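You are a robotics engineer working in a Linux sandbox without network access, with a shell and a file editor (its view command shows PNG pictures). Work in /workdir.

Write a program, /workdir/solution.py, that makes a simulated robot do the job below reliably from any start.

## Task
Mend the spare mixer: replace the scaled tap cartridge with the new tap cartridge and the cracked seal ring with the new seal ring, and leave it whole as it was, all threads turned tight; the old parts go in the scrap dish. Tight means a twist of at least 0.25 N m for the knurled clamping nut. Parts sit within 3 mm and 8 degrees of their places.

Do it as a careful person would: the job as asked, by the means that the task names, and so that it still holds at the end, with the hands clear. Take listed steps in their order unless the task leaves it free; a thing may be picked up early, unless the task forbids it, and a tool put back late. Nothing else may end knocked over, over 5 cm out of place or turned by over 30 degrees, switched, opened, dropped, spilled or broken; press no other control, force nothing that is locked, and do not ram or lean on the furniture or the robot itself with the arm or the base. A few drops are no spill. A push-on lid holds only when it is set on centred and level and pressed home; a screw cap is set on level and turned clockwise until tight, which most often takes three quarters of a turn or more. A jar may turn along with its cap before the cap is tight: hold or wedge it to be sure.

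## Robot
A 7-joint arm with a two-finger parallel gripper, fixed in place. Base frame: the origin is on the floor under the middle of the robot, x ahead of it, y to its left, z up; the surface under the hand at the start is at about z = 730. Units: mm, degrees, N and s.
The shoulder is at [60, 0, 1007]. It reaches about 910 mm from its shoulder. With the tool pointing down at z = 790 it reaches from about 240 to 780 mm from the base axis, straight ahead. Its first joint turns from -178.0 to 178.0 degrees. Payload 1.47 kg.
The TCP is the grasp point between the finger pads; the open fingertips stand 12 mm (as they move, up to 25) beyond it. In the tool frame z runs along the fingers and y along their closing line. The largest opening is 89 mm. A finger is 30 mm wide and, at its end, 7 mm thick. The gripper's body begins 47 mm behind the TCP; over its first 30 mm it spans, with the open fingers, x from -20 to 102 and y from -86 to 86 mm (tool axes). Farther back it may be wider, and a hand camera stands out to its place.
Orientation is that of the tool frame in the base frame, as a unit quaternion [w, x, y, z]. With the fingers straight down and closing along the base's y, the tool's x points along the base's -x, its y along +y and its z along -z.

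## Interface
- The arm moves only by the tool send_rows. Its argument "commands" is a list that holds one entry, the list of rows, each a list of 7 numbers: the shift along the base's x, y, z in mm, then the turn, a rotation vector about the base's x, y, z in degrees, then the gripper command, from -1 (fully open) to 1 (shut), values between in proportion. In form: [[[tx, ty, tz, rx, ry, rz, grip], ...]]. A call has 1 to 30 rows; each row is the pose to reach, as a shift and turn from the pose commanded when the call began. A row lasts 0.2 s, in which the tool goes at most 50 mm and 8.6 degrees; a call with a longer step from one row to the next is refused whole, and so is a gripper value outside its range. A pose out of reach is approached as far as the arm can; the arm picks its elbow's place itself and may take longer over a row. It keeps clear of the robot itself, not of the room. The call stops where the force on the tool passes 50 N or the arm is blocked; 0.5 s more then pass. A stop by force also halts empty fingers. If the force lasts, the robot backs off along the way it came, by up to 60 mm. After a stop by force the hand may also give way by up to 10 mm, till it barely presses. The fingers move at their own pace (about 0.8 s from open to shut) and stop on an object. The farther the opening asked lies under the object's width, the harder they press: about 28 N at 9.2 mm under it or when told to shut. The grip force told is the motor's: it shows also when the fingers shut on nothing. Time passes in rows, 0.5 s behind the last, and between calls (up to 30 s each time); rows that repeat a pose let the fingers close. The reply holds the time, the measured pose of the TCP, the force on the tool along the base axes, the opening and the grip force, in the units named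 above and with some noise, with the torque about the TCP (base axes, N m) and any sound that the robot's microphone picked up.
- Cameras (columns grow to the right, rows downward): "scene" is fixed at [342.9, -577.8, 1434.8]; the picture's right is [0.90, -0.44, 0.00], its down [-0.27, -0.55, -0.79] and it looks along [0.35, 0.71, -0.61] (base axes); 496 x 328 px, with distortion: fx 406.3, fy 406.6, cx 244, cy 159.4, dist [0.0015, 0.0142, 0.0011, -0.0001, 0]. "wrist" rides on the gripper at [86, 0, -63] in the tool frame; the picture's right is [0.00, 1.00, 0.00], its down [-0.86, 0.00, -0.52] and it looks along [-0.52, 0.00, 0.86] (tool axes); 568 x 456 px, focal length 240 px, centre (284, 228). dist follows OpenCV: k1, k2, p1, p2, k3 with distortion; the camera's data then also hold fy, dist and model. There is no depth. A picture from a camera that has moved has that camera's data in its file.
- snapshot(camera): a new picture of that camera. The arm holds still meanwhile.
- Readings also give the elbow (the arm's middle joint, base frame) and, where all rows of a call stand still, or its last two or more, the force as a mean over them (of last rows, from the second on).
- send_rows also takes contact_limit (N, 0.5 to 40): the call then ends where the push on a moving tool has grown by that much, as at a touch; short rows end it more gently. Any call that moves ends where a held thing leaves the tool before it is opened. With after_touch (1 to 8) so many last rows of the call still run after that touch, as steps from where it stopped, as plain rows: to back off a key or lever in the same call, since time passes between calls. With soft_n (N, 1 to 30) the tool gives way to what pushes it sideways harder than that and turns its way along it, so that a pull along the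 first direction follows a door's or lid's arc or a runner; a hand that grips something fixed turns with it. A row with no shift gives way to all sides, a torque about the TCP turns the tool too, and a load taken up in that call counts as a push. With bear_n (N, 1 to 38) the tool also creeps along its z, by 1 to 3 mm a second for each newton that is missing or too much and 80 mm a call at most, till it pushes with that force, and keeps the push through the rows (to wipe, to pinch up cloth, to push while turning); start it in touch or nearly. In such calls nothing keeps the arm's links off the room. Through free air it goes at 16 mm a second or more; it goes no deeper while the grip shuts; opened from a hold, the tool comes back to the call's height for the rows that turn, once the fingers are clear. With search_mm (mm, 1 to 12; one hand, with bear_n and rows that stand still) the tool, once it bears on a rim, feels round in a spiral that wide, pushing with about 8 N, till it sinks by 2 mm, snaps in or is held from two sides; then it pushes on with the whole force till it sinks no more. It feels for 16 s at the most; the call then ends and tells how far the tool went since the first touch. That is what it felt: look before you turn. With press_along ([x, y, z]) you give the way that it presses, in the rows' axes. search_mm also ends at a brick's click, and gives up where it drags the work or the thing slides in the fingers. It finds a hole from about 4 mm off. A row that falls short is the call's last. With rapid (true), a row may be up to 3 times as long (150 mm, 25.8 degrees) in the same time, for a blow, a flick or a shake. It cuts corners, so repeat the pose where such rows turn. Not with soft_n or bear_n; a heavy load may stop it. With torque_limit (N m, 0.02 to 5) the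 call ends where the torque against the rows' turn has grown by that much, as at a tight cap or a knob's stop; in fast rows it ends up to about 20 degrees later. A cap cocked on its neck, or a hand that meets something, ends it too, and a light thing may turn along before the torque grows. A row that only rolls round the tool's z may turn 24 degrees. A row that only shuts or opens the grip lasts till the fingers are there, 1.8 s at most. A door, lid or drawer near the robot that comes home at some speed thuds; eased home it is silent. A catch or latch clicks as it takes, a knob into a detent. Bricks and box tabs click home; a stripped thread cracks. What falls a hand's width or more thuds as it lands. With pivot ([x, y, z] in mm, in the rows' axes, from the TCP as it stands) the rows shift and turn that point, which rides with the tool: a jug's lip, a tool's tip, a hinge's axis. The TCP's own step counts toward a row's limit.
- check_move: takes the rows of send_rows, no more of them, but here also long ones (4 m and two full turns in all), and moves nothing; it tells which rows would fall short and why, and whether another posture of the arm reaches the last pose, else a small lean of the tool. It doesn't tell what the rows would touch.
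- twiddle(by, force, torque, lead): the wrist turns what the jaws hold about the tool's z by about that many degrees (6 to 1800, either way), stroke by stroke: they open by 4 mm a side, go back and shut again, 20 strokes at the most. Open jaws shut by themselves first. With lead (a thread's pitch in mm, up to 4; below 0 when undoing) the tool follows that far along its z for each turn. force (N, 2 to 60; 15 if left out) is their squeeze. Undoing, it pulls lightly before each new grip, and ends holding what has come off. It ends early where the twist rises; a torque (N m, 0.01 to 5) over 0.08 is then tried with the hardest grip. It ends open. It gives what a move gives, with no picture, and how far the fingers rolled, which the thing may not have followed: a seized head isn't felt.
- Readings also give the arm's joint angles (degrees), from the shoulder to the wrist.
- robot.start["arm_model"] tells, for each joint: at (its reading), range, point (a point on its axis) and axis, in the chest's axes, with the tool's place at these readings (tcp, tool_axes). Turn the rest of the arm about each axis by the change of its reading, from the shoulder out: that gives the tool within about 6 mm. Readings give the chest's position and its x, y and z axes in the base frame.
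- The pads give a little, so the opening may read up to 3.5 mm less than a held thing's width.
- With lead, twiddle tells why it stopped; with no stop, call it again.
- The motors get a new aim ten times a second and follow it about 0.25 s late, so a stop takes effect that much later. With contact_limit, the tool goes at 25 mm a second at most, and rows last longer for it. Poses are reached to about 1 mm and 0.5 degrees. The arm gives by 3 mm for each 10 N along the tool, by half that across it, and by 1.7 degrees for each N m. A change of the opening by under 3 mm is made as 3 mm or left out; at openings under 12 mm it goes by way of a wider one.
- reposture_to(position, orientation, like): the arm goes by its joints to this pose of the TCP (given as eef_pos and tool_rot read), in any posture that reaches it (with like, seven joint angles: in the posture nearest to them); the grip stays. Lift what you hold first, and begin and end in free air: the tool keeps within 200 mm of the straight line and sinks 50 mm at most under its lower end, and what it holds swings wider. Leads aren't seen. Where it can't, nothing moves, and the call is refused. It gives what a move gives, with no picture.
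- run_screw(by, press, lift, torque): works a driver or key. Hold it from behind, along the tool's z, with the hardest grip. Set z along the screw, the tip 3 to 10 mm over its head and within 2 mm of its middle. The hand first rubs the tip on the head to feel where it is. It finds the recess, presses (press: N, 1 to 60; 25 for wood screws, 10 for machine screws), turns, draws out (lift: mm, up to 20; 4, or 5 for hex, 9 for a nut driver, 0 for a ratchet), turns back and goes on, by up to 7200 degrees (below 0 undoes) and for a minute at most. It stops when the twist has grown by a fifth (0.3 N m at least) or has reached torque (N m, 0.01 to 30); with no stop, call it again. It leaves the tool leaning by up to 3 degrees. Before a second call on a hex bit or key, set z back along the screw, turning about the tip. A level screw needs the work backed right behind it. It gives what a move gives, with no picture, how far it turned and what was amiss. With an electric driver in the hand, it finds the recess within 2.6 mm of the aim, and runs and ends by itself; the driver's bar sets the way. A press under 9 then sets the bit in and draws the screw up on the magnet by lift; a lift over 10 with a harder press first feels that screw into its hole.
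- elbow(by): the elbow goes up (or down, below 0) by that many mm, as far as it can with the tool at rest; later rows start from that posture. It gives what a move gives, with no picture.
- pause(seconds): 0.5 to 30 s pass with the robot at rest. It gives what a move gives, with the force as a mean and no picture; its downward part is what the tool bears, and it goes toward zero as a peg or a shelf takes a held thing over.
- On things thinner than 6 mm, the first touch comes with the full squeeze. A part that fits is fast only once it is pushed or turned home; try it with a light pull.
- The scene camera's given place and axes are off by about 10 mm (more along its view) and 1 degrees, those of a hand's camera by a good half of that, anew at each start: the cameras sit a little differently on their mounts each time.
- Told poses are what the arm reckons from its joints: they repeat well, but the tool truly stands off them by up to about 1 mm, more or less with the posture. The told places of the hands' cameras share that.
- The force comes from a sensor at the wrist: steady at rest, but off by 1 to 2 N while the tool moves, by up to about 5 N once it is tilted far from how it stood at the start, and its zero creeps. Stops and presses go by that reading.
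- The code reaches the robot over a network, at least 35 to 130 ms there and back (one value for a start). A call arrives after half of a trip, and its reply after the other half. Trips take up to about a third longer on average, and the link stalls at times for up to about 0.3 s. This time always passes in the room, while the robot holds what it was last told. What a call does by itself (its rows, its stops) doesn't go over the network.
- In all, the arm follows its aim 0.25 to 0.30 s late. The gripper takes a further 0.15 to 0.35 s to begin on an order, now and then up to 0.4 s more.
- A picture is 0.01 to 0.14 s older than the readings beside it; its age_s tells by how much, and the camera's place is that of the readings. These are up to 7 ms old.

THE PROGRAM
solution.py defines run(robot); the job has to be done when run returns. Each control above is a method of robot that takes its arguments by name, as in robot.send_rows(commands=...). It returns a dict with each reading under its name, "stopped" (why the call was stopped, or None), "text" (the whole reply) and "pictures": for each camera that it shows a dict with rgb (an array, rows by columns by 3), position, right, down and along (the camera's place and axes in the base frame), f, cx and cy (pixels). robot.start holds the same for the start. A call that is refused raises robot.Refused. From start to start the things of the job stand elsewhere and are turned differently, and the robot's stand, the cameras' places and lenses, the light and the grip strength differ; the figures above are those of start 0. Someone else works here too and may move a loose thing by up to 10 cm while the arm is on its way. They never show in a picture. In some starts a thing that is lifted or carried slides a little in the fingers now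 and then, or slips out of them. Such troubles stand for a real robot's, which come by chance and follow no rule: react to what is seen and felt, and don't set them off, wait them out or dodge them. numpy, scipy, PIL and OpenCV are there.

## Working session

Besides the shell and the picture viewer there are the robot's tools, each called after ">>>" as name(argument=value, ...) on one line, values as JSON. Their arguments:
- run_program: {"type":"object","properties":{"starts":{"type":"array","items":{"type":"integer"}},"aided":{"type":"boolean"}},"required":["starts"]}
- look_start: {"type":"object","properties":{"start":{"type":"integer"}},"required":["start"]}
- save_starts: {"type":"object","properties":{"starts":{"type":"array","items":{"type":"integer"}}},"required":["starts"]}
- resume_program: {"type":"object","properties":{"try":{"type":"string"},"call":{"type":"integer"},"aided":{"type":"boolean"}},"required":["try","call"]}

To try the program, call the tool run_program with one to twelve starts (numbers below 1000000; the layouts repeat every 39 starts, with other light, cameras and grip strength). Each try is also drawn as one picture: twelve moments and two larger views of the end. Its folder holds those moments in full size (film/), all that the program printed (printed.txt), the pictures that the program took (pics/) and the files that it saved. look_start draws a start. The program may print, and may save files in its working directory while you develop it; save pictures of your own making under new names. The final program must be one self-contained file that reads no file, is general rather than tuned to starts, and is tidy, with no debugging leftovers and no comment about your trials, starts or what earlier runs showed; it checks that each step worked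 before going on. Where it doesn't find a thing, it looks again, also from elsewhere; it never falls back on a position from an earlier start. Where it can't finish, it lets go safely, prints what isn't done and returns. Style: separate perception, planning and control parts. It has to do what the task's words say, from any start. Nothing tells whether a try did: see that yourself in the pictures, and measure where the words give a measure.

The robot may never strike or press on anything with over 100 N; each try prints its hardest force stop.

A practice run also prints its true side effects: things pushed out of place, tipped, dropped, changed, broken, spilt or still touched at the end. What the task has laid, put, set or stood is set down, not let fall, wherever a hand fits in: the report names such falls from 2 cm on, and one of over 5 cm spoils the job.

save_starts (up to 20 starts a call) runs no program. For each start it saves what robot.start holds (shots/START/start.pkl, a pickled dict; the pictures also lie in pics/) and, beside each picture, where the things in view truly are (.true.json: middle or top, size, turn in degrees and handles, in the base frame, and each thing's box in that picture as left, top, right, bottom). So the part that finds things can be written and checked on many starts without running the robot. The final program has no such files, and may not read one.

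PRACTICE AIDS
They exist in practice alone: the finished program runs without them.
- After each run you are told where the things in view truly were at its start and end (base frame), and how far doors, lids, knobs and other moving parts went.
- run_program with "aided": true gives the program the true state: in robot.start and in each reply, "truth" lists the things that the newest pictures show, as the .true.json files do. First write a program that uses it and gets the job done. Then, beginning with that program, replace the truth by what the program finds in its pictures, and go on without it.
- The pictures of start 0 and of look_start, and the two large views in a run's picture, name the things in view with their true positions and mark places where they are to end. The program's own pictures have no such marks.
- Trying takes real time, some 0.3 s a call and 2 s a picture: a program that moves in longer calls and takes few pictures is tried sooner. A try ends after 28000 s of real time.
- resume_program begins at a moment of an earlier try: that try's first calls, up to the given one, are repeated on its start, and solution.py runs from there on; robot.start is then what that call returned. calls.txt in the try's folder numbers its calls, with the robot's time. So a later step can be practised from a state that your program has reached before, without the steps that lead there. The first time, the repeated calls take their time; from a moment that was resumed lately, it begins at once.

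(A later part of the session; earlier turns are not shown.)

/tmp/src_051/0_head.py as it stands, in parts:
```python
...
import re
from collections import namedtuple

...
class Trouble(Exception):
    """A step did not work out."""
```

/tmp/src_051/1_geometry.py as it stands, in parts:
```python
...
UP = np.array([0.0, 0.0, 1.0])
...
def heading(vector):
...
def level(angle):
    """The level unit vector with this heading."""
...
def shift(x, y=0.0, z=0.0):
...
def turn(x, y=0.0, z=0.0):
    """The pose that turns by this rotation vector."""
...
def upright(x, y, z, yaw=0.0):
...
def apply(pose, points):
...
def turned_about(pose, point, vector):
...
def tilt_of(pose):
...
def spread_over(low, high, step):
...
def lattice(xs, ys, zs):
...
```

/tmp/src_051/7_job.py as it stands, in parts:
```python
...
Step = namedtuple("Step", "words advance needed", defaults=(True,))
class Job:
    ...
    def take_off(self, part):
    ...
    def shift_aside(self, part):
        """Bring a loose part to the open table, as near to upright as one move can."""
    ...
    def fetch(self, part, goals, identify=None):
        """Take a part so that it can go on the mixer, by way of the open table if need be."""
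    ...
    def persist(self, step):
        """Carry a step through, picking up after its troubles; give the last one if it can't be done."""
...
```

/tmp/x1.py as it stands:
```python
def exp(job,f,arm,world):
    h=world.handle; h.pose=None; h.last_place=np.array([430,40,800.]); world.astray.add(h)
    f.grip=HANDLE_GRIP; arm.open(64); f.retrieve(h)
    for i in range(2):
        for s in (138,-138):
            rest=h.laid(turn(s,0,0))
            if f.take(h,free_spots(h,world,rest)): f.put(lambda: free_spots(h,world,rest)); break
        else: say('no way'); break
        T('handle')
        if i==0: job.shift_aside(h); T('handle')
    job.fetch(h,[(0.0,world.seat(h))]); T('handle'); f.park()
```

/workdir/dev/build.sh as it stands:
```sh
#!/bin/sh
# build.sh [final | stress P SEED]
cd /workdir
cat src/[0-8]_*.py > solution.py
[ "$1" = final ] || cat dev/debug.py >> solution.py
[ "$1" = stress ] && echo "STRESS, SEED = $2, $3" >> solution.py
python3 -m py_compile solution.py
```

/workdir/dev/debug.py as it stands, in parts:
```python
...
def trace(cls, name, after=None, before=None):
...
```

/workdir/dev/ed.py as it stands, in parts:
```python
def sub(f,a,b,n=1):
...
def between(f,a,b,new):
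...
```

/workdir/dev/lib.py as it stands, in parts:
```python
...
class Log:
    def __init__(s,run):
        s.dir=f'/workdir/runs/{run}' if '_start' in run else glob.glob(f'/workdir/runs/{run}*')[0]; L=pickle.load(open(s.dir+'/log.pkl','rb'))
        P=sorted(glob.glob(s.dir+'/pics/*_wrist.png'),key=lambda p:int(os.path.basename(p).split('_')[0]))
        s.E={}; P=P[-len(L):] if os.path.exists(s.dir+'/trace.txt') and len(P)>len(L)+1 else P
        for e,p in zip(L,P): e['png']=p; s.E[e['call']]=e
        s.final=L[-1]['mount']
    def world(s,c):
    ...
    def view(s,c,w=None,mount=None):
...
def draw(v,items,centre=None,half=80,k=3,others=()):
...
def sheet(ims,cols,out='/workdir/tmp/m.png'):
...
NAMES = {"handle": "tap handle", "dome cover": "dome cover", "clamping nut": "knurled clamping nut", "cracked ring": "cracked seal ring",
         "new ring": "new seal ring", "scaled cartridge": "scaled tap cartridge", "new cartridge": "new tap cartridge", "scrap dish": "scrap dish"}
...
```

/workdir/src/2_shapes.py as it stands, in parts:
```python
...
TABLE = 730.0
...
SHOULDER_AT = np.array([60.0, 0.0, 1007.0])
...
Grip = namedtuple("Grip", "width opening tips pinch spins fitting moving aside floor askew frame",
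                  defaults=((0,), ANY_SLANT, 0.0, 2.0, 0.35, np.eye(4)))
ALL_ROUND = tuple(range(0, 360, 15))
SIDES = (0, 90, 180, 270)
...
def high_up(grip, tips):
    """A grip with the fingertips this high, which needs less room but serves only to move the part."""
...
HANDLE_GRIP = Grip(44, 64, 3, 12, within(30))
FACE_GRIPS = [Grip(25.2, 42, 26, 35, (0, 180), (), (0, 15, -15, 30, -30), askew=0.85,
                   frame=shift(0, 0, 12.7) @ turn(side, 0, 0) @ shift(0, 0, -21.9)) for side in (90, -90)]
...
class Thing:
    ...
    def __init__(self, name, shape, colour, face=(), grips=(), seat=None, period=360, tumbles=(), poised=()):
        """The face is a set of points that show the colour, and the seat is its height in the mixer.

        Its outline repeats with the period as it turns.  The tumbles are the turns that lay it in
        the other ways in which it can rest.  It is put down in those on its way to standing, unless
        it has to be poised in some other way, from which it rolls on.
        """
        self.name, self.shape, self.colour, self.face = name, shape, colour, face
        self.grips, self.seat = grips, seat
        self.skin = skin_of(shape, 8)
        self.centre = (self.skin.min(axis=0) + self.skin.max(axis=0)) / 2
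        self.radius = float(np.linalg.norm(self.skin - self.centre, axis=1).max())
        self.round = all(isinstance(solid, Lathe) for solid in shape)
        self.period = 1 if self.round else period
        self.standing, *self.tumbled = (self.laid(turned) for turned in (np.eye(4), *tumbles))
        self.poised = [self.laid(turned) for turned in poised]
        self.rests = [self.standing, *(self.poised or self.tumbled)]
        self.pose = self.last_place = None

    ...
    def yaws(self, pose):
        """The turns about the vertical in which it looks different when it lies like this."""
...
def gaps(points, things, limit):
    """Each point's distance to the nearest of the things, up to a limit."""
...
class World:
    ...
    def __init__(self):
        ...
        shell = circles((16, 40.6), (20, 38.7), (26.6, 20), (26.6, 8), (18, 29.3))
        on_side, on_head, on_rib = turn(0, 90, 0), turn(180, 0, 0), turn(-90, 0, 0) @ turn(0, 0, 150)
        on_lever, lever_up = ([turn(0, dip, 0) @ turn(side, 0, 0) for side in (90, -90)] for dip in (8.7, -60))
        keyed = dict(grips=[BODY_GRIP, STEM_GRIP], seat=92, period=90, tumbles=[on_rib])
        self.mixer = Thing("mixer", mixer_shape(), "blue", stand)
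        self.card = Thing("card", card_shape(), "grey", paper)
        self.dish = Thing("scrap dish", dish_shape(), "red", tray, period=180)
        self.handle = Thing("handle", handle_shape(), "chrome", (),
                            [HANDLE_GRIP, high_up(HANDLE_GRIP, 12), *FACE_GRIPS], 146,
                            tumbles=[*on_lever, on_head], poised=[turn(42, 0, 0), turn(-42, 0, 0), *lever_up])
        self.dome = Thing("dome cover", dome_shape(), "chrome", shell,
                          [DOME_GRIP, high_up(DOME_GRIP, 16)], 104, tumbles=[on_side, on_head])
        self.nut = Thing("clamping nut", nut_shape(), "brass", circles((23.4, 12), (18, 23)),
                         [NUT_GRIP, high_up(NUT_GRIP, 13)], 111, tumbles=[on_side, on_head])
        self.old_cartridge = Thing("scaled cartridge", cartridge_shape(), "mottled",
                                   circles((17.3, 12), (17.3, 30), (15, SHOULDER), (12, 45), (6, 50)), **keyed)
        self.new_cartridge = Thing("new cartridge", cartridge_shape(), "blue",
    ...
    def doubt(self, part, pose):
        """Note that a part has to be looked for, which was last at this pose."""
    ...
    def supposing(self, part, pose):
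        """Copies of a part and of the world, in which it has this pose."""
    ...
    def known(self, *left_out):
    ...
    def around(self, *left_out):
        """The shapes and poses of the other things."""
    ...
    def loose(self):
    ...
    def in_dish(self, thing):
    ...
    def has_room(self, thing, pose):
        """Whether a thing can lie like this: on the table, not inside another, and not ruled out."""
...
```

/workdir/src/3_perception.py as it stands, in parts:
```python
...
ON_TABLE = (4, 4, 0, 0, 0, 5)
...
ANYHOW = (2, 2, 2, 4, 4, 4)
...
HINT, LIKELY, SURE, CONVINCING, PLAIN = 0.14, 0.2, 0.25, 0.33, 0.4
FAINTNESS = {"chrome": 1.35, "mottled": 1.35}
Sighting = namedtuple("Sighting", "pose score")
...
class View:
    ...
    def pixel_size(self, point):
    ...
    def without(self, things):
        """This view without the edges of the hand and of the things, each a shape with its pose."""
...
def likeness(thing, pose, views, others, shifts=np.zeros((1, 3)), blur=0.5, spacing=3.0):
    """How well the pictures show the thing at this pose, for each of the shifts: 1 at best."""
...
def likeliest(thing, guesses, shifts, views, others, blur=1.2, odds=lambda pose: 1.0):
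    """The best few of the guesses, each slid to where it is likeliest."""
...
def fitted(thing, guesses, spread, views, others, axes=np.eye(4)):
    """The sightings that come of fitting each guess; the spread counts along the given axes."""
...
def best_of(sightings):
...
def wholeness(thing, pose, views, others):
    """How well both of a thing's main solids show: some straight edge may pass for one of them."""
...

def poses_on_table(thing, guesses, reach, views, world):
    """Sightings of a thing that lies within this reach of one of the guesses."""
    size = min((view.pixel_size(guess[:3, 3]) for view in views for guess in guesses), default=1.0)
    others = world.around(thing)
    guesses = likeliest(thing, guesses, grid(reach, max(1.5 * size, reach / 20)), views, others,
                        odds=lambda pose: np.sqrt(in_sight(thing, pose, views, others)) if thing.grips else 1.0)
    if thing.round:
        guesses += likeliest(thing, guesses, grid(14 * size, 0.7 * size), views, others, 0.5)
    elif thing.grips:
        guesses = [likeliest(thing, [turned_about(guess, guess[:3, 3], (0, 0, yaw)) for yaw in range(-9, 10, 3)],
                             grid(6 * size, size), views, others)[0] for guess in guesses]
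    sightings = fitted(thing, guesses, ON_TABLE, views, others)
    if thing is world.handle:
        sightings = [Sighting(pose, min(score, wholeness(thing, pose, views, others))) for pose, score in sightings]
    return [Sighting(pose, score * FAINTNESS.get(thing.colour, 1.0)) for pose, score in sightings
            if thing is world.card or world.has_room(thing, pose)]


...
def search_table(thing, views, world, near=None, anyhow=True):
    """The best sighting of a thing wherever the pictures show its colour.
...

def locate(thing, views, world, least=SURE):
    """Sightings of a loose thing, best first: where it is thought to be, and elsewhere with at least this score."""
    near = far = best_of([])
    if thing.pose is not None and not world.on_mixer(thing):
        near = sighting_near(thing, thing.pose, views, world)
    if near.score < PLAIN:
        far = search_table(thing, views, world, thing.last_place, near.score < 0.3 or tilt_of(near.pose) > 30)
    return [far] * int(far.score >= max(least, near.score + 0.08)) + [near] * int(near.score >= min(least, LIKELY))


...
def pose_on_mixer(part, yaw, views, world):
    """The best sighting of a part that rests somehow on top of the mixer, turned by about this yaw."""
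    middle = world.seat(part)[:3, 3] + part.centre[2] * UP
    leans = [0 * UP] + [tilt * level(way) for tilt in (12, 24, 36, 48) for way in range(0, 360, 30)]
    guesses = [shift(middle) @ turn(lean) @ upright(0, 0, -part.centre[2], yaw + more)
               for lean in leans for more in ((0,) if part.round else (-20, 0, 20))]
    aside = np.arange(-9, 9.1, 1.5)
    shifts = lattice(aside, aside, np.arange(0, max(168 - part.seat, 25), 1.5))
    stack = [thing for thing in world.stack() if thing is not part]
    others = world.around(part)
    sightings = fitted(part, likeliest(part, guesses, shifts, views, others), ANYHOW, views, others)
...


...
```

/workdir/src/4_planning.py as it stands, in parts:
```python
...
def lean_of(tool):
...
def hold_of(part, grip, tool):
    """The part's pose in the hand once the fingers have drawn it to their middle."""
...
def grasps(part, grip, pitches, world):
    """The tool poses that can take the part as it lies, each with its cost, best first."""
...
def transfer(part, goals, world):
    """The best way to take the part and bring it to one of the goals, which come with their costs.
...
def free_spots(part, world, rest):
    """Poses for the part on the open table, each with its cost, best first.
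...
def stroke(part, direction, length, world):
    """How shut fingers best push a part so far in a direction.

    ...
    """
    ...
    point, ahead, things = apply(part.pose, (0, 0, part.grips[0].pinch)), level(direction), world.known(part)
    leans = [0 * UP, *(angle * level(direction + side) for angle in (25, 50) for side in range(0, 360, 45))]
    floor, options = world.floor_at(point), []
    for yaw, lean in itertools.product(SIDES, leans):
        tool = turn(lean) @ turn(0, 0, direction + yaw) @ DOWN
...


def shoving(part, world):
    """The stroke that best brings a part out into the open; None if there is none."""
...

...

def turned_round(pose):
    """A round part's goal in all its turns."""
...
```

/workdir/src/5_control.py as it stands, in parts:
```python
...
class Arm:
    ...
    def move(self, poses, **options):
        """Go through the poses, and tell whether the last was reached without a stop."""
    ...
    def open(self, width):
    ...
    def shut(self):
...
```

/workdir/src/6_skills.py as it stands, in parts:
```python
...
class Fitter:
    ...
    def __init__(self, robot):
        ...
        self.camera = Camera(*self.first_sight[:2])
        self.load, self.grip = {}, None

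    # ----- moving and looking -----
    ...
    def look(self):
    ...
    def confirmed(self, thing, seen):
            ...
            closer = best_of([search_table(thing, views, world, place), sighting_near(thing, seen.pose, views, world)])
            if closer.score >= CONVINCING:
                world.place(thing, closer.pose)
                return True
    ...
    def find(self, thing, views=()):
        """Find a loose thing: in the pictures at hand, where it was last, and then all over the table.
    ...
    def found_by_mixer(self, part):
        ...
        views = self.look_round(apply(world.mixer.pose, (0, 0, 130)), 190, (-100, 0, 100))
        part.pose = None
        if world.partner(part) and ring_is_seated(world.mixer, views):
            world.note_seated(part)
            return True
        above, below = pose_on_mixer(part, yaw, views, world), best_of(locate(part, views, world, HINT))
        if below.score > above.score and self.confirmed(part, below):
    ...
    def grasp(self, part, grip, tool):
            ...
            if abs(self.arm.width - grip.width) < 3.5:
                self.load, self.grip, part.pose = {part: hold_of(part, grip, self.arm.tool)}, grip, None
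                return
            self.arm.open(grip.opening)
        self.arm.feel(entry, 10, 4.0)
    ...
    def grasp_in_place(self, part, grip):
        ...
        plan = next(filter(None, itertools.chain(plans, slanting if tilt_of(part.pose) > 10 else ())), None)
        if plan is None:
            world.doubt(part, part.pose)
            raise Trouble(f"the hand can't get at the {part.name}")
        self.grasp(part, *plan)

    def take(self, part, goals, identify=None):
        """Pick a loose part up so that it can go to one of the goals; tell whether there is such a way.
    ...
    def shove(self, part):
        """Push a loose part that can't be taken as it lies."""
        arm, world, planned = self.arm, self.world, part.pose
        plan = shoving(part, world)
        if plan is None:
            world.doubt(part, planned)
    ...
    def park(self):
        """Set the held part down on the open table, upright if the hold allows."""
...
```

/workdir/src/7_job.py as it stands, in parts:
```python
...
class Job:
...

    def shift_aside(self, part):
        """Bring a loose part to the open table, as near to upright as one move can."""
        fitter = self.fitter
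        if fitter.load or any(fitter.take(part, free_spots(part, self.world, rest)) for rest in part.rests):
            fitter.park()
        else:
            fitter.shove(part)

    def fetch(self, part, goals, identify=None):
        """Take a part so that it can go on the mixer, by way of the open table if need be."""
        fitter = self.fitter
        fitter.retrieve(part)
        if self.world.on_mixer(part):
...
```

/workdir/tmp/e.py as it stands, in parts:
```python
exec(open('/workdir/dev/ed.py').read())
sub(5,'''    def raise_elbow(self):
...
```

```bash
cd /workdir && cp -r src /tmp/src_060 && cat dev/ed.py && cat > tmp/e1.py <<'E'
exec(open('/workdir/dev/ed.py').read())
sub(3, '''def locate(thing, views, world, least=SURE):''', '''def leans(tilts):
    """Level rotation vectors: none, and each of the tilts in all directions."""
    return [0 * UP] + [tilt * level(way) for tilt in tilts for way in range(0, 360, 30)]


def propped_sighting(part, rough, views, world):
    """The best sighting of a part that is about here, but lies on another thing or leans on it."""
    place, others = apply(rough, part.centre), world.around(part)
    if gaps(apply(rough, part.skin), world.known(part), 15).min() >= 15:
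        return best_of([])
    views, aside, guesses = [view.without(others) for view in views], np.arange(-9, 9.1, 1.5), []
    for rest in (part.standing, *part.tumbled):
        flat = [upright(*place[:2], TABLE, yaw) @ rest for yaw in part.yaws(rest)]
        guess = likeliest(part, flat, lattice(2 * aside, 2 * aside, (0, 4, 8, 12)), views, others, 2.0)[0]
        middle = apply(guess, part.centre)
        tilted = [turned_about(guess, middle, lean) for lean in leans((6, 12, 19, 26, 34))]
        grounded = [shift(0, 0, TABLE - apply(pose, part.skin)[:, 2].min()) @ pose for pose in tilted]
        guesses += likeliest(part, grounded, lattice(aside, aside, range(0, 9, 2)), views, others)[:3]
    return best_of(Sighting(pose, 0.9 * plainness(part, pose, views, world))
                   for pose, _ in fitted(part, guesses, ANYHOW, views, others)
                   if world.has_room(part, pose) and gaps(apply(pose, part.skin), world.known(part), 6).min() < 6)


def locate(thing, views, world, least=SURE):''')
sub(3, '''    sightings = fitted(thing, guesses, ON_TABLE, views, others)
    if thing is world.handle:
        sightings = [Sighting(pose, min(score, wholeness(thing, pose, views, others))) for pose, score in sightings]
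    return [Sighting(pose, score * FAINTNESS.get(thing.colour, 1.0)) for pose, score in sightings
            if thing is world.card or world.has_room(thing, pose)]
''', '''    return [Sighting(pose, plainness(thing, pose, views, world))
            for pose, _ in fitted(thing, guesses, ON_TABLE, views, others)
            if thing is world.card or world.has_room(thing, pose)]
''')
sub(3, '''def poses_on_table(''', '''def plainness(thing, pose, views, world):
    """The likeness of a loose thing, on a scale that is the same for all things."""
    others = world.around(thing)
    score = likeness(thing, pose, views, others)[0]
    if thing is world.handle:
        score = min(score, wholeness(thing, pose, views, others))
    return score * FAINTNESS.get(thing.colour, 1.0)


def poses_on_table(''')
sub(3, '''    leans = [0 * UP] + [tilt * level(way) for tilt in (12, 24, 36, 48) for way in range(0, 360, 30)]
''', '')
sub(3, '''               for lean in leans for more''', '''               for lean in leans((12, 24, 36, 48)) for more''')
sub(4, '''    leans = [0 * UP, *(angle * level(direction + side) for angle in (25, 50) for side in range(0, 360, 45))]
''', '''    slants = [0 * UP, *(angle * level(direction + side) for angle in (25, 50) for side in range(0, 360, 45))]
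''')
sub(4, "itertools.product(SIDES, leans)", "itertools.product(SIDES, slants)")
E
python3 tmp/e1.py && cat > tmp/t1.py <<'E'
exec(open('/workdir/dev/lib.py').read())
L=Log('060_start91'); ks=sorted(L.E); print(ks[:45])
ims=[]
for trip in ([31,33,35],[42,44,46],[54,56,58],[65,67,69],[76,78,80],[86,88,90]):
    trip=[min(ks,key=lambda k:abs(k-t)) for t in trip]
    w=L.world(trip[0]); V=[L.view(k,w) for k in trip]; C=np.array(V[0].truth['tap handle']['centre'])
    r=search_table(w.handle,V,w,C); t=time.time()
    p=propped_sighting(w.handle,r.pose,V,w)
    print(trip,'%.2f %.2f'%(r.score,p.score), p.pose is not None and (apply(p.pose,w.handle.centre)-C, round(heading(p.pose[:3,0])), round(tilt_of(p.pose))), '%.1fs'%(time.time()-t))
E
python3 tmp/t1.py
```

```text
def sub(f,a,b,n=1):
    f='/workdir/src/'+[x for x in __import__('os').listdir('/workdir/src') if x.startswith(str(f))][0]
    s=open(f).read(); assert s.count(a)>=1,(f,a); open(f,'w').write(s.replace(a,b) if n==0 else s.replace(a,b,n))
def between(f,a,b,new):
    f='/workdir/src/'+[x for x in __import__('os').listdir('/workdir/src') if x.startswith(str(f))][0]
    s=open(f).read(); i=s.index(a); j=len(s) if b is None else s.index(b,i); open(f,'w').write(s[:i]+new+s[j:])
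[0, 2, 5, 7, 9, 11, 14, 27, 29, 31, 33, 35, 37, 40, 42, 44, 46, 48, 51, 54, 56, 58, 60, 63, 65, 67, 69, 71, 74, 76, 78, 80, 82, 84, 86, 88, 90, 92, 95, 97, 99, 101, 103, 107, 110]
[31, 33, 35] 0.20 0.15 (array([ -0.29,   8.32, -12.18]), 82, 14) 6.0s
[42, 44, 46] 0.21 0.25 (array([  50.45, -208.74,   -8.  ]), -112, 20) 3.1s
[54, 56, 58] 0.21 0.20 (array([  97.72, -237.01,    7.46]), -39, 132) 3.1s
[65, 67, 69] 0.22 0.18 (array([  36.66, -190.91,    4.54]), -141, 95) 2.9s
[76, 78, 80] 0.23 0.20 (array([0.04, 6.58, 2.84]), 83, 170) 4.3s
[86, 88, 90] 0.21 0.13 (array([0.24, 9.22, 2.12]), 81, 167) 5.8s
```

```bash
cd /workdir && cat > tmp/t1.py <<'E'
exec(open('/workdir/dev/lib.py').read())
L=Log('060_start91'); ks=sorted(L.E)
ims=[]
for trip in ([31,33,35],[42,44,46],[76,78,80]):
    w=L.world(trip[0]); V=[L.view(k,w) for k in trip]; C=np.array(V[0].truth['tap handle']['centre']); h=w.handle
    for s in (7,-7):
        P=shift(C)@turn(0,0,86)@turn(0,s,0)@turn(180,0,0)@shift(-h.centre)
        p,sc=fitted(h,[P],ANYHOW,V,w.around(h))[0]
        print(trip,s,'%.2f'%plainness(h,P,V,w),'%.2f %.2f'%(sc,plainness(h,p,V,w)),apply(p,h.centre)-C,round(tilt_of(p)),w.has_room(h,p),apply(p,h.skin)[:,2].min(), gaps(apply(p, h.skin), w.known(h), 6).min(), '%.2f'%plainness(h,p,[v.without(w.around(h)) for v in V],w))
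        if s==7: ims+=[draw(v,[(h.shape,p)],C,int(70/v.pixel_size(C)),150/int(70/v.pixel_size(C))) for v in V]
sheet(ims,3)
E
python3 tmp/t1.py
```

```text
[31, 33, 35] 7 0.32 0.42 0.56 [0.03 0.42 0.15] 174 True 735.7620689026857 -2.117518995377168 0.46
[31, 33, 35] -7 0.24 0.42 0.56 [0.05 0.4  0.17] 174 True 735.8656675839461 -2.134332415959875 0.46
[42, 44, 46] 7 0.29 0.41 0.54 [0.03 0.36 0.04] 173 True 735.5424037186602 -2.457596281245742 0.44
[42, 44, 46] -7 0.24 0.41 0.54 [0.06 0.35 0.06] 174 True 735.5612180915145 -2.438781908391661 0.44
[76, 78, 80] 7 0.33 0.42 0.56 [0.27 0.15 0.27] 173 True 735.7127483123999 -2.2872516875054316 0.46
[76, 78, 80] -7 0.25 0.42 0.56 [0.27 0.14 0.27] 173 True 735.6882096014278 -2.3117903984775694 0.47
```

View /workdir/tmp/m.png

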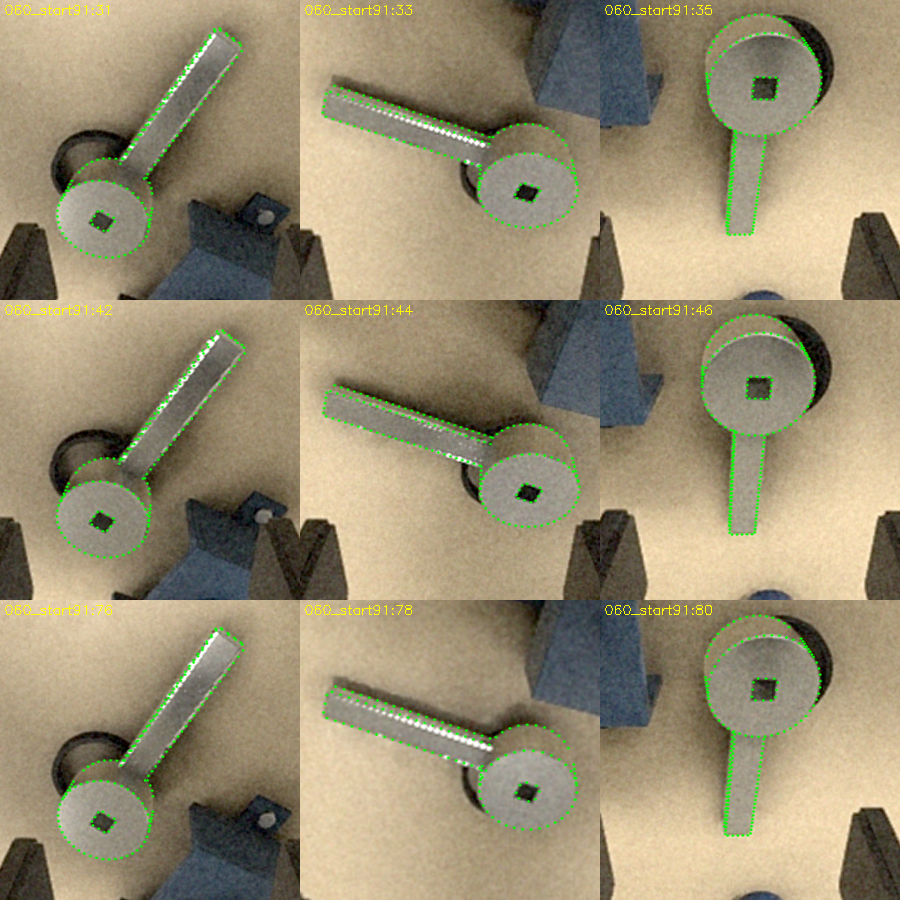

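```bash
cd /workdir && cat > tmp/e1.py <<'E'
exec(open('/workdir/dev/ed.py').read())
sub(3, '''        flat = [upright(*place[:2], TABLE, yaw) @ rest for yaw in part.yaws(rest)]
''', '''        centred = shift(-apply(rest, part.centre) * (1, 1, 0)) @ rest
        flat = [upright(*place[:2], TABLE, yaw) @ centred for yaw in part.yaws(rest)]
''')
E
python3 tmp/e1.py; cat > tmp/t1.py <<'E'
exec(open('/workdir/dev/lib.py').read())
L=Log('060_start91'); ks=sorted(L.E)
ims=[]
for first,trip in (([29],[31,33,35]),([37,40],[42,44,46]),([48,51],[54,56,58]),([60,63],[65,67,69]),([71,74],[76,78,80]),([82,84],[86,88,90])):
    w=L.world(trip[0]); V=[L.view(k,w) for k in trip]; C=np.array(V[0].truth['tap handle']['centre'])
    r=search_table(w.handle,[L.view(k,w) for k in first],w,C); t=time.time()
    p=propped_sighting(w.handle,r.pose,V,w)
    print(trip,apply(r.pose,w.handle.centre)-C,'%.2f %.2f'%(r.score,p.score), p.pose is not None and (apply(p.pose,w.handle.centre)-C, round(heading(p.pose[:3,0])), round(tilt_of(p.pose))), '%.1fs'%(time.time()-t))
E
python3 tmp/t1.py
```

```text
[31, 33, 35] [ 8.93 -1.97 -6.  ] 0.32 0.40 (array([0.34, 0.42, 0.72]), 85, 175) 4.8s
[42, 44, 46] [-2.48 -3.09 -6.  ] 0.25 0.40 (array([0.11, 0.31, 0.1 ]), 86, 174) 5.5s
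[54, 56, 58] [-3.39 -1.19 -6.  ] 0.28 0.38 (array([ 0.6 ,  0.25, -0.11]), 85, 174) 5.6s
[65, 67, 69] [ 2.11 -2.73 -6.  ] 0.26 0.37 (array([ 0.36,  0.22, -0.24]), 85, 174) 5.8s
[76, 78, 80] [10.57 -7.51 -2.96] 0.25 0.42 (array([0.43, 0.14, 0.45]), 86, 174) 5.2s
[86, 88, 90] [32.48 -3.66 -6.  ] 0.16 0.12 (array([17.57,  4.17, 19.16]), 106, 86) 5.7s
```

```bash
cd /workdir && cat > tmp/e1.py <<'E'
exec(open('/workdir/dev/ed.py').read())
between(3, 'def propped_sighting', 'def locate', '''def propped_sighting(part, place, views, world):
    """The best sighting of a part that is about at this place, but lies on another thing or leans on it."""
    things, others = world.known(part), world.around(part)
    if not part.grips or gaps(place[None], things, 100)[0] > part.radius + 15:
        return best_of([])
    views, aside, guesses = [view.without(others) for view in views], np.arange(-9, 9.1, 1.5), []
    for rest in (part.standing, *part.tumbled):
        centred = shift(-apply(rest, part.centre) * (1, 1, 0)) @ rest
        flat = [upright(*place[:2], TABLE, yaw) @ centred for yaw in part.yaws(rest)]
        guess = likeliest(part, flat, lattice(2 * aside, 2 * aside, (0, 4, 8, 12)), views, others, 2.0)[0]
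        tilted = [turned_about(guess, apply(guess, part.centre), lean) for lean in leans((6, 12, 19, 26, 34))]
        grounded = [shift(0, 0, TABLE - apply(pose, part.skin)[:, 2].min()) @ pose for pose in tilted]
        guesses += likeliest(part, grounded, lattice(aside, aside, range(0, 9, 2)), views, others)[:3]
    return best_of(Sighting(pose, plainness(part, pose, views, world))
                   for pose, _ in fitted(part, guesses, ANYHOW, views, others)
                   if world.has_room(part, pose) and gaps(apply(pose, part.skin), things, 6).min() < 6)


''')
E
python3 tmp/e1.py; cat > tmp/t2.py <<'E'
exec(open('/workdir/dev/lib.py').read())
import re
n=0
for d in sorted(glob.glob('runs/0[3-6]*_start*'))[::-1]:
    if not os.path.exists(d+'/log.pkl') or not os.path.exists(d+'/trace.txt'): continue
    T=open(d+'/trace.txt').read().split('\n'); last=None; L=None; m=0
    for l in T:
        a=re.match(r'\s*(\d+)\s+locate ([a-z ]+) \[.*?\] \S+ \[(.*?)\]',l)
        if a: last=(a[2],np.array(a[3].split(),float))
        a=re.match(r'\s*(\d+)\s+confirmed (False|True)',l)
        if a and last and a[2]=='False' and m<3:
            try:
                L=L or Log(os.path.basename(d)); ks=[k for k in sorted(L.E) if k<=int(a[1])][-3:]
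                w=L.world(ks[-1]); th={t.name:t for t in w.things}[last[0]]; V=[L.view(k,w) for k in ks]
                t=time.time(); p=propped_sighting(th,last[1],V,w); m+=1
                tr=[v.truth[NAMES[th.name]] for v in V if NAMES[th.name] in v.truth]
                if p.pose is not None: print(os.path.basename(d),a[1],th.name,'%.2f'%p.score,apply(p.pose,th.centre).round(),round(tilt_of(p.pose)),tr and (tr[0].get('centre'),tr[0].get('tilt')),flush=True); n+=1
            except Exception as e: print(d,repr(e)[:80]); break
    if n>45: break
E
timeout 560 python3 tmp/t2.py
```

```text
060_start91 35 handle 0.44 [535. 131. 750.] 175 ([534.0, 131.0, 749.0], 173)
060_start91 46 handle 0.44 [534. 131. 749.] 174 ([534.0, 131.0, 749.0], 173)
060_start91 58 handle 0.44 [534. 131. 749.] 174 ([534.0, 131.0, 749.0], 173)
057_start28 248 handle 0.53 [811.  30. 743.] 179 ([812.0, 30.0, 743.0], 180)
057_start28 257 handle 0.53 [812.  30. 743.] 179 ([812.0, 30.0, 743.0], 180)
057_start28 265 handle 0.54 [811.  30. 743.] 179 ([812.0, 30.0, 743.0], 180)
044_start8 37 handle 0.04 [419. 209. 769.] 98 ([421.0, 44.0, 747.0], 90)
044_start8 139 handle 0.05 [418. 216. 771.] 99 ([421.0, 44.0, 747.0], 90)
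044_start8 232 handle 0.05 [442. 208. 758.] 143 ([421.0, 44.0, 747.0], 90)
044_start0 221 scaled cartridge 0.00 [ 682. -216.  763.] 2 ([528.0, -115.0, 748.0], 90)
044_start0 345 scaled cartridge 0.29 [ 529. -113.  746.] 86 ([528.0, -115.0, 748.0], 90)
044_start0 486 scaled cartridge 0.31 [ 530. -117.  749.] 85 ([528.0, -115.0, 748.0], 90)
```

```bash
cd /workdir && cat > tmp/e1.py <<'E'
exec(open('/workdir/dev/ed.py').read())
sub(6, '''            if closer.score >= CONVINCING:
''', '''            if closer.score < PLAIN:
                closer = best_of([closer, propped_sighting(thing, place, views, world)])
            if closer.score >= CONVINCING:
''')
between(4, 'def shoving(part, world):', 'def turned_round', '''def can_take(part, world):
    return any(grasps(part, grip, grip.moving, world) for grip in part.grips)


def hindrances(part, world):
    """The other loose parts, each of which alone keeps the hand from this one."""
    if can_take(part, world):
        return []
    return [other for other in world.loose() if other.grips and other is not part
            and gaps(part.points, [other], 100).min() < 100 and can_take(part, world.supposing(other, None)[1])]


def shoving(part, world, least):
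    """The stroke that best brings a part out into the open, at least so long if it can be; None if there is none."""
    things, points, moves = world.known(part), part.points[::2] + 6 * UP * world.in_dish(part), []
    for direction, length in itertools.product(range(0, 360, 15), (30, 60, 100, 150)):
        rooms = [gaps(points + way * level(direction), things, 50).min() for way in spread_over(0, length, 8)]
        end = part.middle + length * level(direction)
        if min(rooms) > min(rooms[0], 2) - 2:
            awkward = max(0.0, abs(np.linalg.norm((end - SHOULDER_AT)[:2]) - 460) - 120)
            cost = 0.1 * length + 0.3 * awkward - rooms[-1] - 0.3 * gaps(end[None] + 90 * UP, things, 100)[0]
            moves.append((max(0, least - length), cost, direction, length))
    moves = [move[2:] for move in sorted(moves)]
    freeing = (move for move in moves if move[1] >= least
               and can_take(*world.supposing(part, shift(move[1] * level(move[0])) @ part.pose)))
    strokes = (stroke(part, *move, world) for move in itertools.chain(freeing, moves))
    return next(filter(None, strokes), None)


''')
sub(6, '''        """Push a loose part that can't be taken as it lies."""
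        arm, world, planned = self.arm, self.world, part.pose
        plan = shoving(part, world)
''', '''        """Push a loose part that can't be taken as it lies, and farther each time."""
        arm, world, planned = self.arm, self.world, part.pose
        self.shoves[part] += 1
        plan = shoving(part, world, 30 * self.shoves[part])
''')
sub(6, '''        self.load, self.grip = {}, None
''', '''        self.load, self.grip, self.shoves = {}, None, Counter()
''')
sub(6, '''                self.load, self.grip, part.pose = {part: hold_of(part, grip, self.arm.tool)}, grip, None
''', '''                self.load, self.grip, part.pose = {part: hold_of(part, grip, self.arm.tool)}, grip, None
                self.shoves[part] = 0
''')
between(7, '    def shift_aside(self, part):', '    def fetch(', '''    def shift_aside(self, part):
        """Bring a loose part to the open table, as near to upright as one move can; or else make way for that."""
        world, fitter = self.world, self.fitter

        def taken(thing):
            return any(fitter.take(thing, free_spots(thing, world, rest)) for rest in thing.rests)
        if fitter.load or taken(part) or any(map(taken, hindrances(part, world))):
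            fitter.park()
        else:
            fitter.shove(part)

''')
sub(0, 'from collections import namedtuple', 'from collections import Counter, namedtuple')
E
python3 tmp/e1.py; cat src/0_head.py; cat src/5_control.py; cat dev/exp.py; cat tmp/x1.py
```

```text
"""Mend a mixer tap: strip it, renew its cartridge and seal ring, and put it together again.

The parts of this file: geometry, the things, perception, planning, control, the skills that join
those three, and the job.  Units are mm, degrees, N and N m.  A pose is a 4 x 4 matrix in the
robot's base frame.
"""
import contextlib
import copy
import itertools
import re
from collections import Counter, namedtuple

import cv2
import numpy as np
from scipy.spatial.transform import Rotation


class Trouble(Exception):
    """A step did not work out."""


# =====================================================================================
# Control
# =====================================================================================

class Lost(Trouble):
    """The part left the fingers."""


class Arm:
    """The arm and its gripper, moved by poses.  The aim is the pose that was last commanded."""

    ROWS = 30
    WIDEST = 89.0

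    def __init__(self, robot):
        self.robot, self.sounds = robot, []
        self.note(robot.start)
        self.aim, self.grip = self.tool, -1.0

    def note(self, reply):
        self.tool = shift(np.array(reply["eef_pos"], float))
        self.tool[:3, :3] = Rotation.from_quat(np.roll(reply["tool_rot"], -1)).as_matrix()
        self.width, self.joints = reply["width"], reply["joint angles"]
        self.force = np.array(reply["contact_force"], float)
        self.text, self.stopped = reply["text"], reply["stopped"] or ""
        self.sounds += re.findall(r"\b(snap|pop)\b", self.text)

    @property
    def roll(self):
        return self.joints[6]

    def is_at(self, pose, near=1.1):
        return is_near(self.tool, pose, near, near)

    def call(self, control, **arguments):
        try:
            self.note(getattr(self.robot, control)(**arguments))
        except self.robot.Refused as refusal:
            raise Trouble(f"the robot refused a move: {refusal}") from refusal

    def pause(self):
        self.call("pause", seconds=1.0)

    def picture(self):
        return self.robot.snapshot(camera="wrist")["pictures"]["wrist"]

    def send(self, rows, **options):
        """Run rows of a shift and a turn, and tell whether they ran to their end."""
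        rows = np.array(rows, float)
        self.call("send_rows", commands=[[[*row, self.grip] for row in rows.tolist()]], **options)
        whole = not (self.stopped or "out of reach" in self.text or "bear_n" in options)
        if whole:
            self.aim = shift(self.aim[:3, 3] + rows[-1, :3]) @ turn(rows[-1, 3:]) @ shift(-self.aim[:3, 3]) @ self.aim
        elif "row's line" in self.stopped and np.abs(rows[:, 3:]).max() < 0.01:
            along = unit(rows[-1, :3])
            self.aim = shift(along * (along @ (self.tool - self.aim)[:3, 3])) @ self.aim
        else:
            self.aim = self.tool
        if "left the tool" in self.stopped:
            raise Lost("the part slipped out of the fingers")
        return whole

    def move(self, poses, **options):
        """Go through the poses, and tell whether the last was reached without a stop."""
        while poses:
            rows = [np.r_[(pose - self.aim)[:3, 3], turn_between(self.aim, pose)] for pose in poses[:self.ROWS]]
            rows = list(itertools.takewhile(lambda row: np.linalg.norm(row[3:]) < 160, rows))
            if not self.send(rows, **options):
                return False
            poses = poses[len(rows):]
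        return True

    def follow(self, legs):
        """Go along legs through free air, slowing down at their ends."""
        whole = self.move([pose for leg in legs for pose in leg + 2 * leg[-1:]])
        if "force" in self.stopped or "blocked" in self.stopped:
            raise Trouble("the hand met something on its way")
        if not self.is_at(self.aim):
            self.aim = self.tool
        return whole

    def feel(self, goal, limit, step=1.5):
        """Go straight to the goal but stop at a touch, and tell whether the way was free."""
        return self.move(line(self.aim, goal, step=step), contact_limit=limit)

    def lift(self, height, step=5.0):
        return self.move(line(self.aim, shift(0, 0, height) @ self.aim, step=step))

    def open(self, width):
        grip = float(np.clip(1 - 2 * width / self.WIDEST, -1, 1))
        if grip != self.grip:
            self.grip = grip
            self.send(np.zeros((2, 6)))

    def shut(self):
        self.open(0)

    def spin(self, angle, rise=0.0, step=20.0, **options):
        """Roll an upright tool, anticlockwise from above, and tell whether it went all the way."""
        shares = np.linspace(0, 1, min(self.ROWS, int(abs(angle) / step) + 1) + 1)[1:]
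        return self.send([(0, 0, share * rise, 0, 0, share * angle) for share in shares], **options)

    def search(self, force, width):
        """Bear down on a rim and feel round for the hole."""
        self.send(np.zeros((3, 6)), bear_n=force, search_mm=width, press_along=[0, 0, -1])

    @property
    def is_twisted(self):
        """Whether the shoulder has come to face backwards, where it soon meets its stop."""
        return abs(self.joints[2]) > 100

    def untwist(self):
        """Change to the usual posture, which needs free air all round the tool."""
        turned = np.roll(Rotation.from_matrix(self.tool[:3, :3]).as_quat(), 1)
        self.call("reposture_to", position=self.tool[:3, 3].tolist(), orientation=turned.tolist(),
                  like=[heading(self.tool[:3, 3] - SHOULDER_AT), 0, 0, 95, 0, 90, self.roll])
        self.aim = self.tool

    def raise_elbow(self):
        if abs(self.joints[2]) > 25:
            self.call("elbow", by=200)
            self.aim = self.aim if self.is_at(self.aim) else self.tool
# exp.py RUN CALL script.py : solution.py = program + overlay + beliefs of that moment + script (def exp(job, fitter, arm, world))
import sys,os,pickle,glob,numpy as np
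run,call,script=sys.argv[1],int(sys.argv[2]),sys.argv[3]
L=pickle.load(open(f'/workdir/runs/{run}/log.pkl','rb')); e=[x for x in L if x['call']<=call][-1]; nxt=[x for x in L if x['call']>=call][0]
os.system('/workdir/dev/build.sh')
t=lambda a: None if a is None else np.round(a,5).tolist()
state=dict(mount=t(L[-1]['mount']),table=t(e['table']),poses={n:t(p) for n,p in nxt['poses'].items()})
open('/workdir/solution.py','a').write(f'''
STATE={state!r}
{open(script).read()}
def T(*names):
    DBG['job'].fitter.look()
    a=DBG['job'].arm
    say('  tcp',a.tool[:3,3],'w',a.width,'F',a.force,[(n.split()[0],t.get('centre'),t['yaw'],t.get('tilt')) for n,t in DBG['truth'].items() if any(k in n for k in names)])
def _run(robot):
    robot.start=dict(robot.start); robot.start['pictures']=robot.snapshot(camera='wrist')['pictures']
    job=Job(robot); f=job.fitter; f.camera.mount=np.array(STATE['mount']); f.camera.table_colour=np.float32(STATE['table']); f.first_picture=None
    for t in job.world.things:
        p=STATE['poses'][t.name]
        if p is not None: t.pose=np.array(p); t.last_place=t.middle
    job.arm.grip=1.0 if robot.start['gripper_force']>10 else 1-2*job.arm.width/89
    exp(job,f,job.arm,job.world)
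''')
CAP=130
def exp(job,f,arm,world):
    world.doubt(world.handle, world.handle.pose); job.nut_threaded=False
    print(job.persist(Step('h',lambda: job.press_on(world.handle)))); T('handle')
```

```bash
cd /workdir && cat > tmp/x2.py <<'E'
CAP=260
def exp(job,f,arm,world):
    world.doubt(world.handle, shift(-20,-50,0)@world.new_ring.pose); world.handle.pose=None; job.nut_threaded=False
    print(job.persist(Step('h',lambda: job.take_off(world.handle)))); T('handle')
    print(job.persist(Step('h',job.fit_ring))); T('handle','ring')
E
python3 dev/exp.py 060_start91 284 tmp/x2.py; sed -n 116,120p runs/060_start91/trace.txt | cut -c1-150; grep -n "^28[3-5]" runs/060_start91/calls.txt | cut -c1-150
```

```text
 280    lower_onto
 282       * send_rows {'contact_limit': 4.0} [614.4  59.4 875.1] F [0.5 0.8 1.5] w 34.6 j 4 2 52 stopped in row 1: touch
 282     lowered True [-0.1  0.1  0. ]
 284  fit_ring
 284   take new ring
283:283 881.2 s send_rows
284:284 884.4 s send_rows
285:285 917.6 s send_rows
```

>>> resume_program(try="060_start91", call=284, aided=true)

```text
start 91: the program ran to its end; ended at 1549 s after 261 calls; force stops 0; side effects: none; picture: runs/061_start91/film.png
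truly, at the start (base frame, mm): new tap cartridge middle [523.0, 268.0, 764.0], turned 6.0 degrees; new seal ring middle [521.0, 97.0, 734.0], turned 177.0 degrees; dome cover middle [615.0, 58.0, 854.0], turned -90.0 degrees; tap handle middle [615.0, 19.0, 889.0], turned -90.0 degrees; scrap dish top [609.0, -200.0, 734.0], turned -122.0 degrees
truly, at the end (base frame, mm): new seal ring middle [521.0, 97.0, 734.0], turned 177.0 degrees; dome cover middle [465.0, -17.0, 750.0], turned -90.0 degrees; tap handle middle [534.0, 131.0, 749.0], turned 86.0 degrees; scaled tap cartridge middle [602.0, -212.0, 768.0], turned 148.0 degrees; cracked seal ring middle [601.0, -212.0, 738.0], turned 147.0 degrees; scrap dish top [609.0, -200.0, 734.0], turned -122.0 degrees; scrap dish middle [609.0, -200.0, 744.0], turned -122.0 degrees; tap leaflet middle [841.0, -66.0, 863.0], turned -98.0 degrees
None
Not done: CAP
```

```bash
cd /workdir && sed -E 's/ +/ /g' runs/061_start91/trace.txt | cut -c1-170 | grep -v "\* elbow" | head -70
```

```text
 1 take_off handle
 3 locate handle [3] 0.25/0.26/0.23/0.32 [533.1 137.6 743. ] yaw 85 tilt 180 | err [-0.9 6.6 -6. ] truth yaw 86 tilt 173 BADEST 4.1s
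 9 confirmed True 0.20/0.15/0.08/0.25/0.25 [534.2 131.5 749.1] yaw 86 tilt 173 | err [0.2 0.5 0.1] truth yaw 86 tilt 173
 10 tcp [526.7 150.6 845.9] w 53.5 F [0.5 0.6 0.3] [('tap', [534.0, 131.0, 749.0], 86.0, 173)]
 10 fit_ring
 10 take new ring
 10 transfer None 0.1s
 10 shift_aside new ring
 10 take new ring
 10 transfer None 0.3s
 10 take handle
 10 transfer None 0.3s
 10 take handle
 10 transfer None 0.3s
 10 take handle
 10 transfer None 0.3s
 10 take handle
 10 transfer None 0.3s
 10 take handle
 10 transfer None 0.3s
 10 shove new ring
 10 shoving None 14.4s
 10 TROUBLE Trouble the hand can't get at the new ring at [526.7 150.6 845.9] w 53.5
 10 fit_ring
 13 locate new ring [13] 0.36/0.26 [521.4 97.9 734. ] yaw 0 tilt 0 | err [0.4 0.9 0. ] truth yaw 177 tilt 0 0.3s
 19 confirmed False 0.27/0.28 none
 21 locate new ring [21] 0.34/0.36 [520.6 97.5 734. ] yaw 0 tilt 0 | err [-0.4 0.5 -0. ] truth yaw 177 tilt 0 0.3s
 28 confirmed False 0.31/0.31 none
 33 locate new ring [30, 33] -1.00/0.15 none 0.6s
 39 locate new ring [36, 39] -1.00/0.07 none 0.5s
 43 locate new ring [41, 43] -1.00/0.13 none 0.6s
 48 locate new ring [46, 48] 0.00/0.10 none 0.5s
 53 locate new ring [50, 53] -1.00/0.14 none 0.5s
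 59 locate new ring [56, 59] -1.00/0.04 none 0.5s
 65 locate new ring [61, 65] -1.00/-1.00 none 0.5s
 70 locate new ring [68, 70] 0.00/0.12 none 0.5s
 75 locate new ring [73, 75] -1.00/0.10 none 0.4s
 81 locate new ring [78, 81] 0.21/0.16 [509.3 105.8 734. ] yaw 0 tilt 0 | err [-11.7 8.8 -0. ] truth yaw 177 tilt 0 BADEST 0.5s
 88 confirmed False 0.14/-1.00 none
 94 locate new ring [90, 94] -1.00/0.14 [529.2 79.2 734. ] yaw 0 tilt 0 | err [ 8.2 -17.8 -0. ] truth yaw 177 tilt 0 BADEST 0.5s
 100 confirmed False 0.04/-1.00 none
 106 locate new ring [102, 106] 0.00/0.04 none 0.4s
 106 take new ring
 106 transfer None 0.1s
 106 shift_aside new ring
 106 take new ring
 106 transfer None 0.3s
 106 take handle
 106 transfer None 0.3s
 106 take handle
 106 transfer None 0.3s
 106 take handle
 106 transfer None 0.3s
 106 take handle
 106 transfer None 0.3s
 106 take handle
 106 transfer None 0.3s
 106 shove new ring
 106 shoving None 19.9s
 106 TROUBLE Trouble the hand can't get at the new ring at [465.8 427.2 908.7] w 53.5
 106 fit_ring
 108 locate new ring [108] 0.35/0.24 [521.3 97.6 734. ] yaw -0 tilt 0 | err [0.3 0.6 0. ] truth yaw 177 tilt 0 0.3s
 114 confirmed False 0.27/0.28 none
 116 locate new ring [116] 0.34/0.37 [520.6 97.5 734. ] yaw -0 tilt 0 | err [-0.4 0.5 0. ] truth yaw 177 tilt 0 0.3s
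 122 confirmed False 0.28/0.29 none
 128 locate new ring [124, 128] -1.00/0.12 none 0.6s
 133 locate new ring [130, 133] -1.00/0.10 none 0.6s
 137 locate new ring [135, 137] -1.00/0.14 [540.5 90.3 734. ] yaw 0 tilt 0 | err [19.5 -6.7 -0. ] truth yaw 177 tilt 0 BADEST 0.6s
 143 confirmed False 0.05/-1.00 none
 147 locate new ring [145, 147] 0.03/0.08 none 0.5s
```

```bash
cd /workdir && cat > tmp/e1.py <<'E'
exec(open('/workdir/dev/ed.py').read())
sub(2, '''        self.rests = [self.standing, *(self.poised or self.tumbled)]
''', '''        self.rests = [self.standing, *self.poised, *self.tumbled]
''')
sub(2, '''        the other ways in which it can rest.  It is put down in those on its way to standing, unless
        it has to be poised in some other way, from which it rolls on.
''', '''        the other ways in which it can rest.  It is put down in those on its way to standing, or
        better poised in a way from which it rolls on.
''')
sub(2, '''FACE_GRIPS = [''', '''SKIRT_GRIP = Grip(44, 60, 3, 8, ALL_ROUND, (), (180, 165, -165, 150, -150, 135, -135))
FACE_GRIPS = [''')
sub(2, "high_up(HANDLE_GRIP, 12), *FACE_GRIPS]", "high_up(HANDLE_GRIP, 12), *FACE_GRIPS, SKIRT_GRIP]")
sub(6, '''        """Push a loose part that can't be taken as it lies, and farther each time."""''', '''        """Push a loose part that can't be taken as it lies, farther each time; tell whether there is a way."""''')
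sub(6, '''        if plan is None:
            world.doubt(part, planned)
            raise Trouble(f"the hand can't get at the {part.name}")
        arm.shut()''', '''        if plan is None:
            return False
        arm.shut()''')
sub(6, '''            part.pose = None
            self.find(part, [self.look()])

    def lift_clear''', '''            part.pose = None
            self.find(part, [self.look()])
        return True

    def lift_clear''')
sub(7, '''        else:
            fitter.shove(part)
''', '''        elif not any(map(fitter.shove, (part, *hindrances(part, world)))):
            world.doubt(part, part.pose)
            raise Trouble(f"the hand can't get at the {part.name}")
''')
E
python3 tmp/e1.py; cat > tmp/t1.py <<'E'
exec(open('/workdir/dev/lib.py').read())
L=Log('061_start91'); w=L.world(10); h=w.handle
print(h.middle,tilt_of(h.pose))
for g in h.grips: 
    o=grasps(h,g,g.moving,w); print(len(o),[(round(c),round(lean_of(t))) for c,t in o[:3]])
for i,r in enumerate(h.rests):
    t=time.time(); p=transfer(h,free_spots(h,w,r),w); print(i,p and (h.grips.index(p[0]) if 0 else p[0].width,p[0].pinch,lean_of(p[1])),'%.1f'%(time.time()-t))
t=time.time(); p=shoving(h,w,30); print(p and (p[1][:3,3],(p[2]-p[1])[:3,3]),time.time()-t)
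L=Log('059_start28'); k=sorted(L.E)[3]; w=L.world(k); h=w.handle
print(k,h.middle,tilt_of(h.pose))
for g in h.grips: 
    o=grasps(h,g,g.moving,w); print(len(o),[(round(c),round(lean_of(t))) for c,t in o[:3]])
for least in (30,60,90):
    t=time.time(); p=shoving(h,w,least); print(p and (p[1][:3,3],(p[2]-p[1])[:3,3]),time.time()-t)
E
python3 tmp/t1.py
```

```text
[534.19 131.49 749.12] 172.9113420289492
0 []
0 []
0 []
0 []
33 [(10, 7), (13, 7), (22, 7)]
0 None 0.8
1 None 0.8
2 None 0.7
3 None 0.7
4 (44, 8, 35.64465460126789) 0.9
5 None 0.7
6 None 0.7
7 (44, 8, 7.088657971050793) 0.8
(array([531.56, -24.48, 759.59]), array([  0., 110.,   0.])) 1.35152268409729
9 [815.28  19.59 743.  ] 180.0
0 []
0 []
0 []
0 []
0 []
(array([816.17, -45.84, 764.11]), array([ 0., 72.,  0.])) 21.787790775299072
(array([816.17, -45.84, 764.11]), array([ 0., 72.,  0.])) 18.92216920852661
(array([816.17, -45.84, 764.11]), array([ 0., 72.,  0.])) 12.955105066299438
```

```bash
cd /workdir && cat > tmp/x2.py <<'E'
CAP=150
def exp(job,f,arm,world):
    world.doubt(world.handle, shift(-20,-50,0)@world.new_ring.pose); world.handle.pose=None; job.nut_threaded=False
    print(job.persist(Step('h',lambda: job.take_off(world.handle)))); T('handle')
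    print(job.persist(Step('h',job.fit_ring))); T('handle','ring')
E
python3 dev/exp.py 060_start91 284 tmp/x2.py
```

```text
(no output)
```

>>> resume_program(try="060_start91", call=284, aided=true)

```text
start 91: the program ran to its end; ended at 1040 s after 59 calls; force stops 0; side effects: none; picture: runs/062_start91/film.png
truly, at the start (base frame, mm): new tap cartridge middle [523.0, 268.0, 764.0], turned 6.0 degrees; new seal ring middle [521.0, 97.0, 734.0], turned 177.0 degrees; dome cover middle [615.0, 58.0, 854.0], turned -90.0 degrees; tap handle middle [615.0, 19.0, 889.0], turned -90.0 degrees; scrap dish top [609.0, -200.0, 734.0], turned -122.0 degrees
truly, at the end (base frame, mm): new tap cartridge middle [614.0, 58.0, 856.0], turned -91.0 degrees; new seal ring middle [615.0, 58.0, 836.0], turned -24.0 degrees; knurled clamping nut middle [641.0, 233.0, 742.0], turned 147.0 degrees; dome cover middle [465.0, -17.0, 750.0], turned -90.0 degrees; tap handle middle [441.0, 273.0, 746.0], turned -176.0 degrees; scaled tap cartridge middle [602.0, -212.0, 768.0], turned 148.0 degrees; cracked seal ring middle [601.0, -212.0, 738.0], turned 147.0 degrees; scrap dish top [609.0, -200.0, 734.0], turned -122.0 degrees; tap leaflet middle [841.0, -66.0, 863.0], turned -98.0 degrees; scrap dish middle [609.0, -200.0, 744.0], turned -122.0 degrees
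None
None
```

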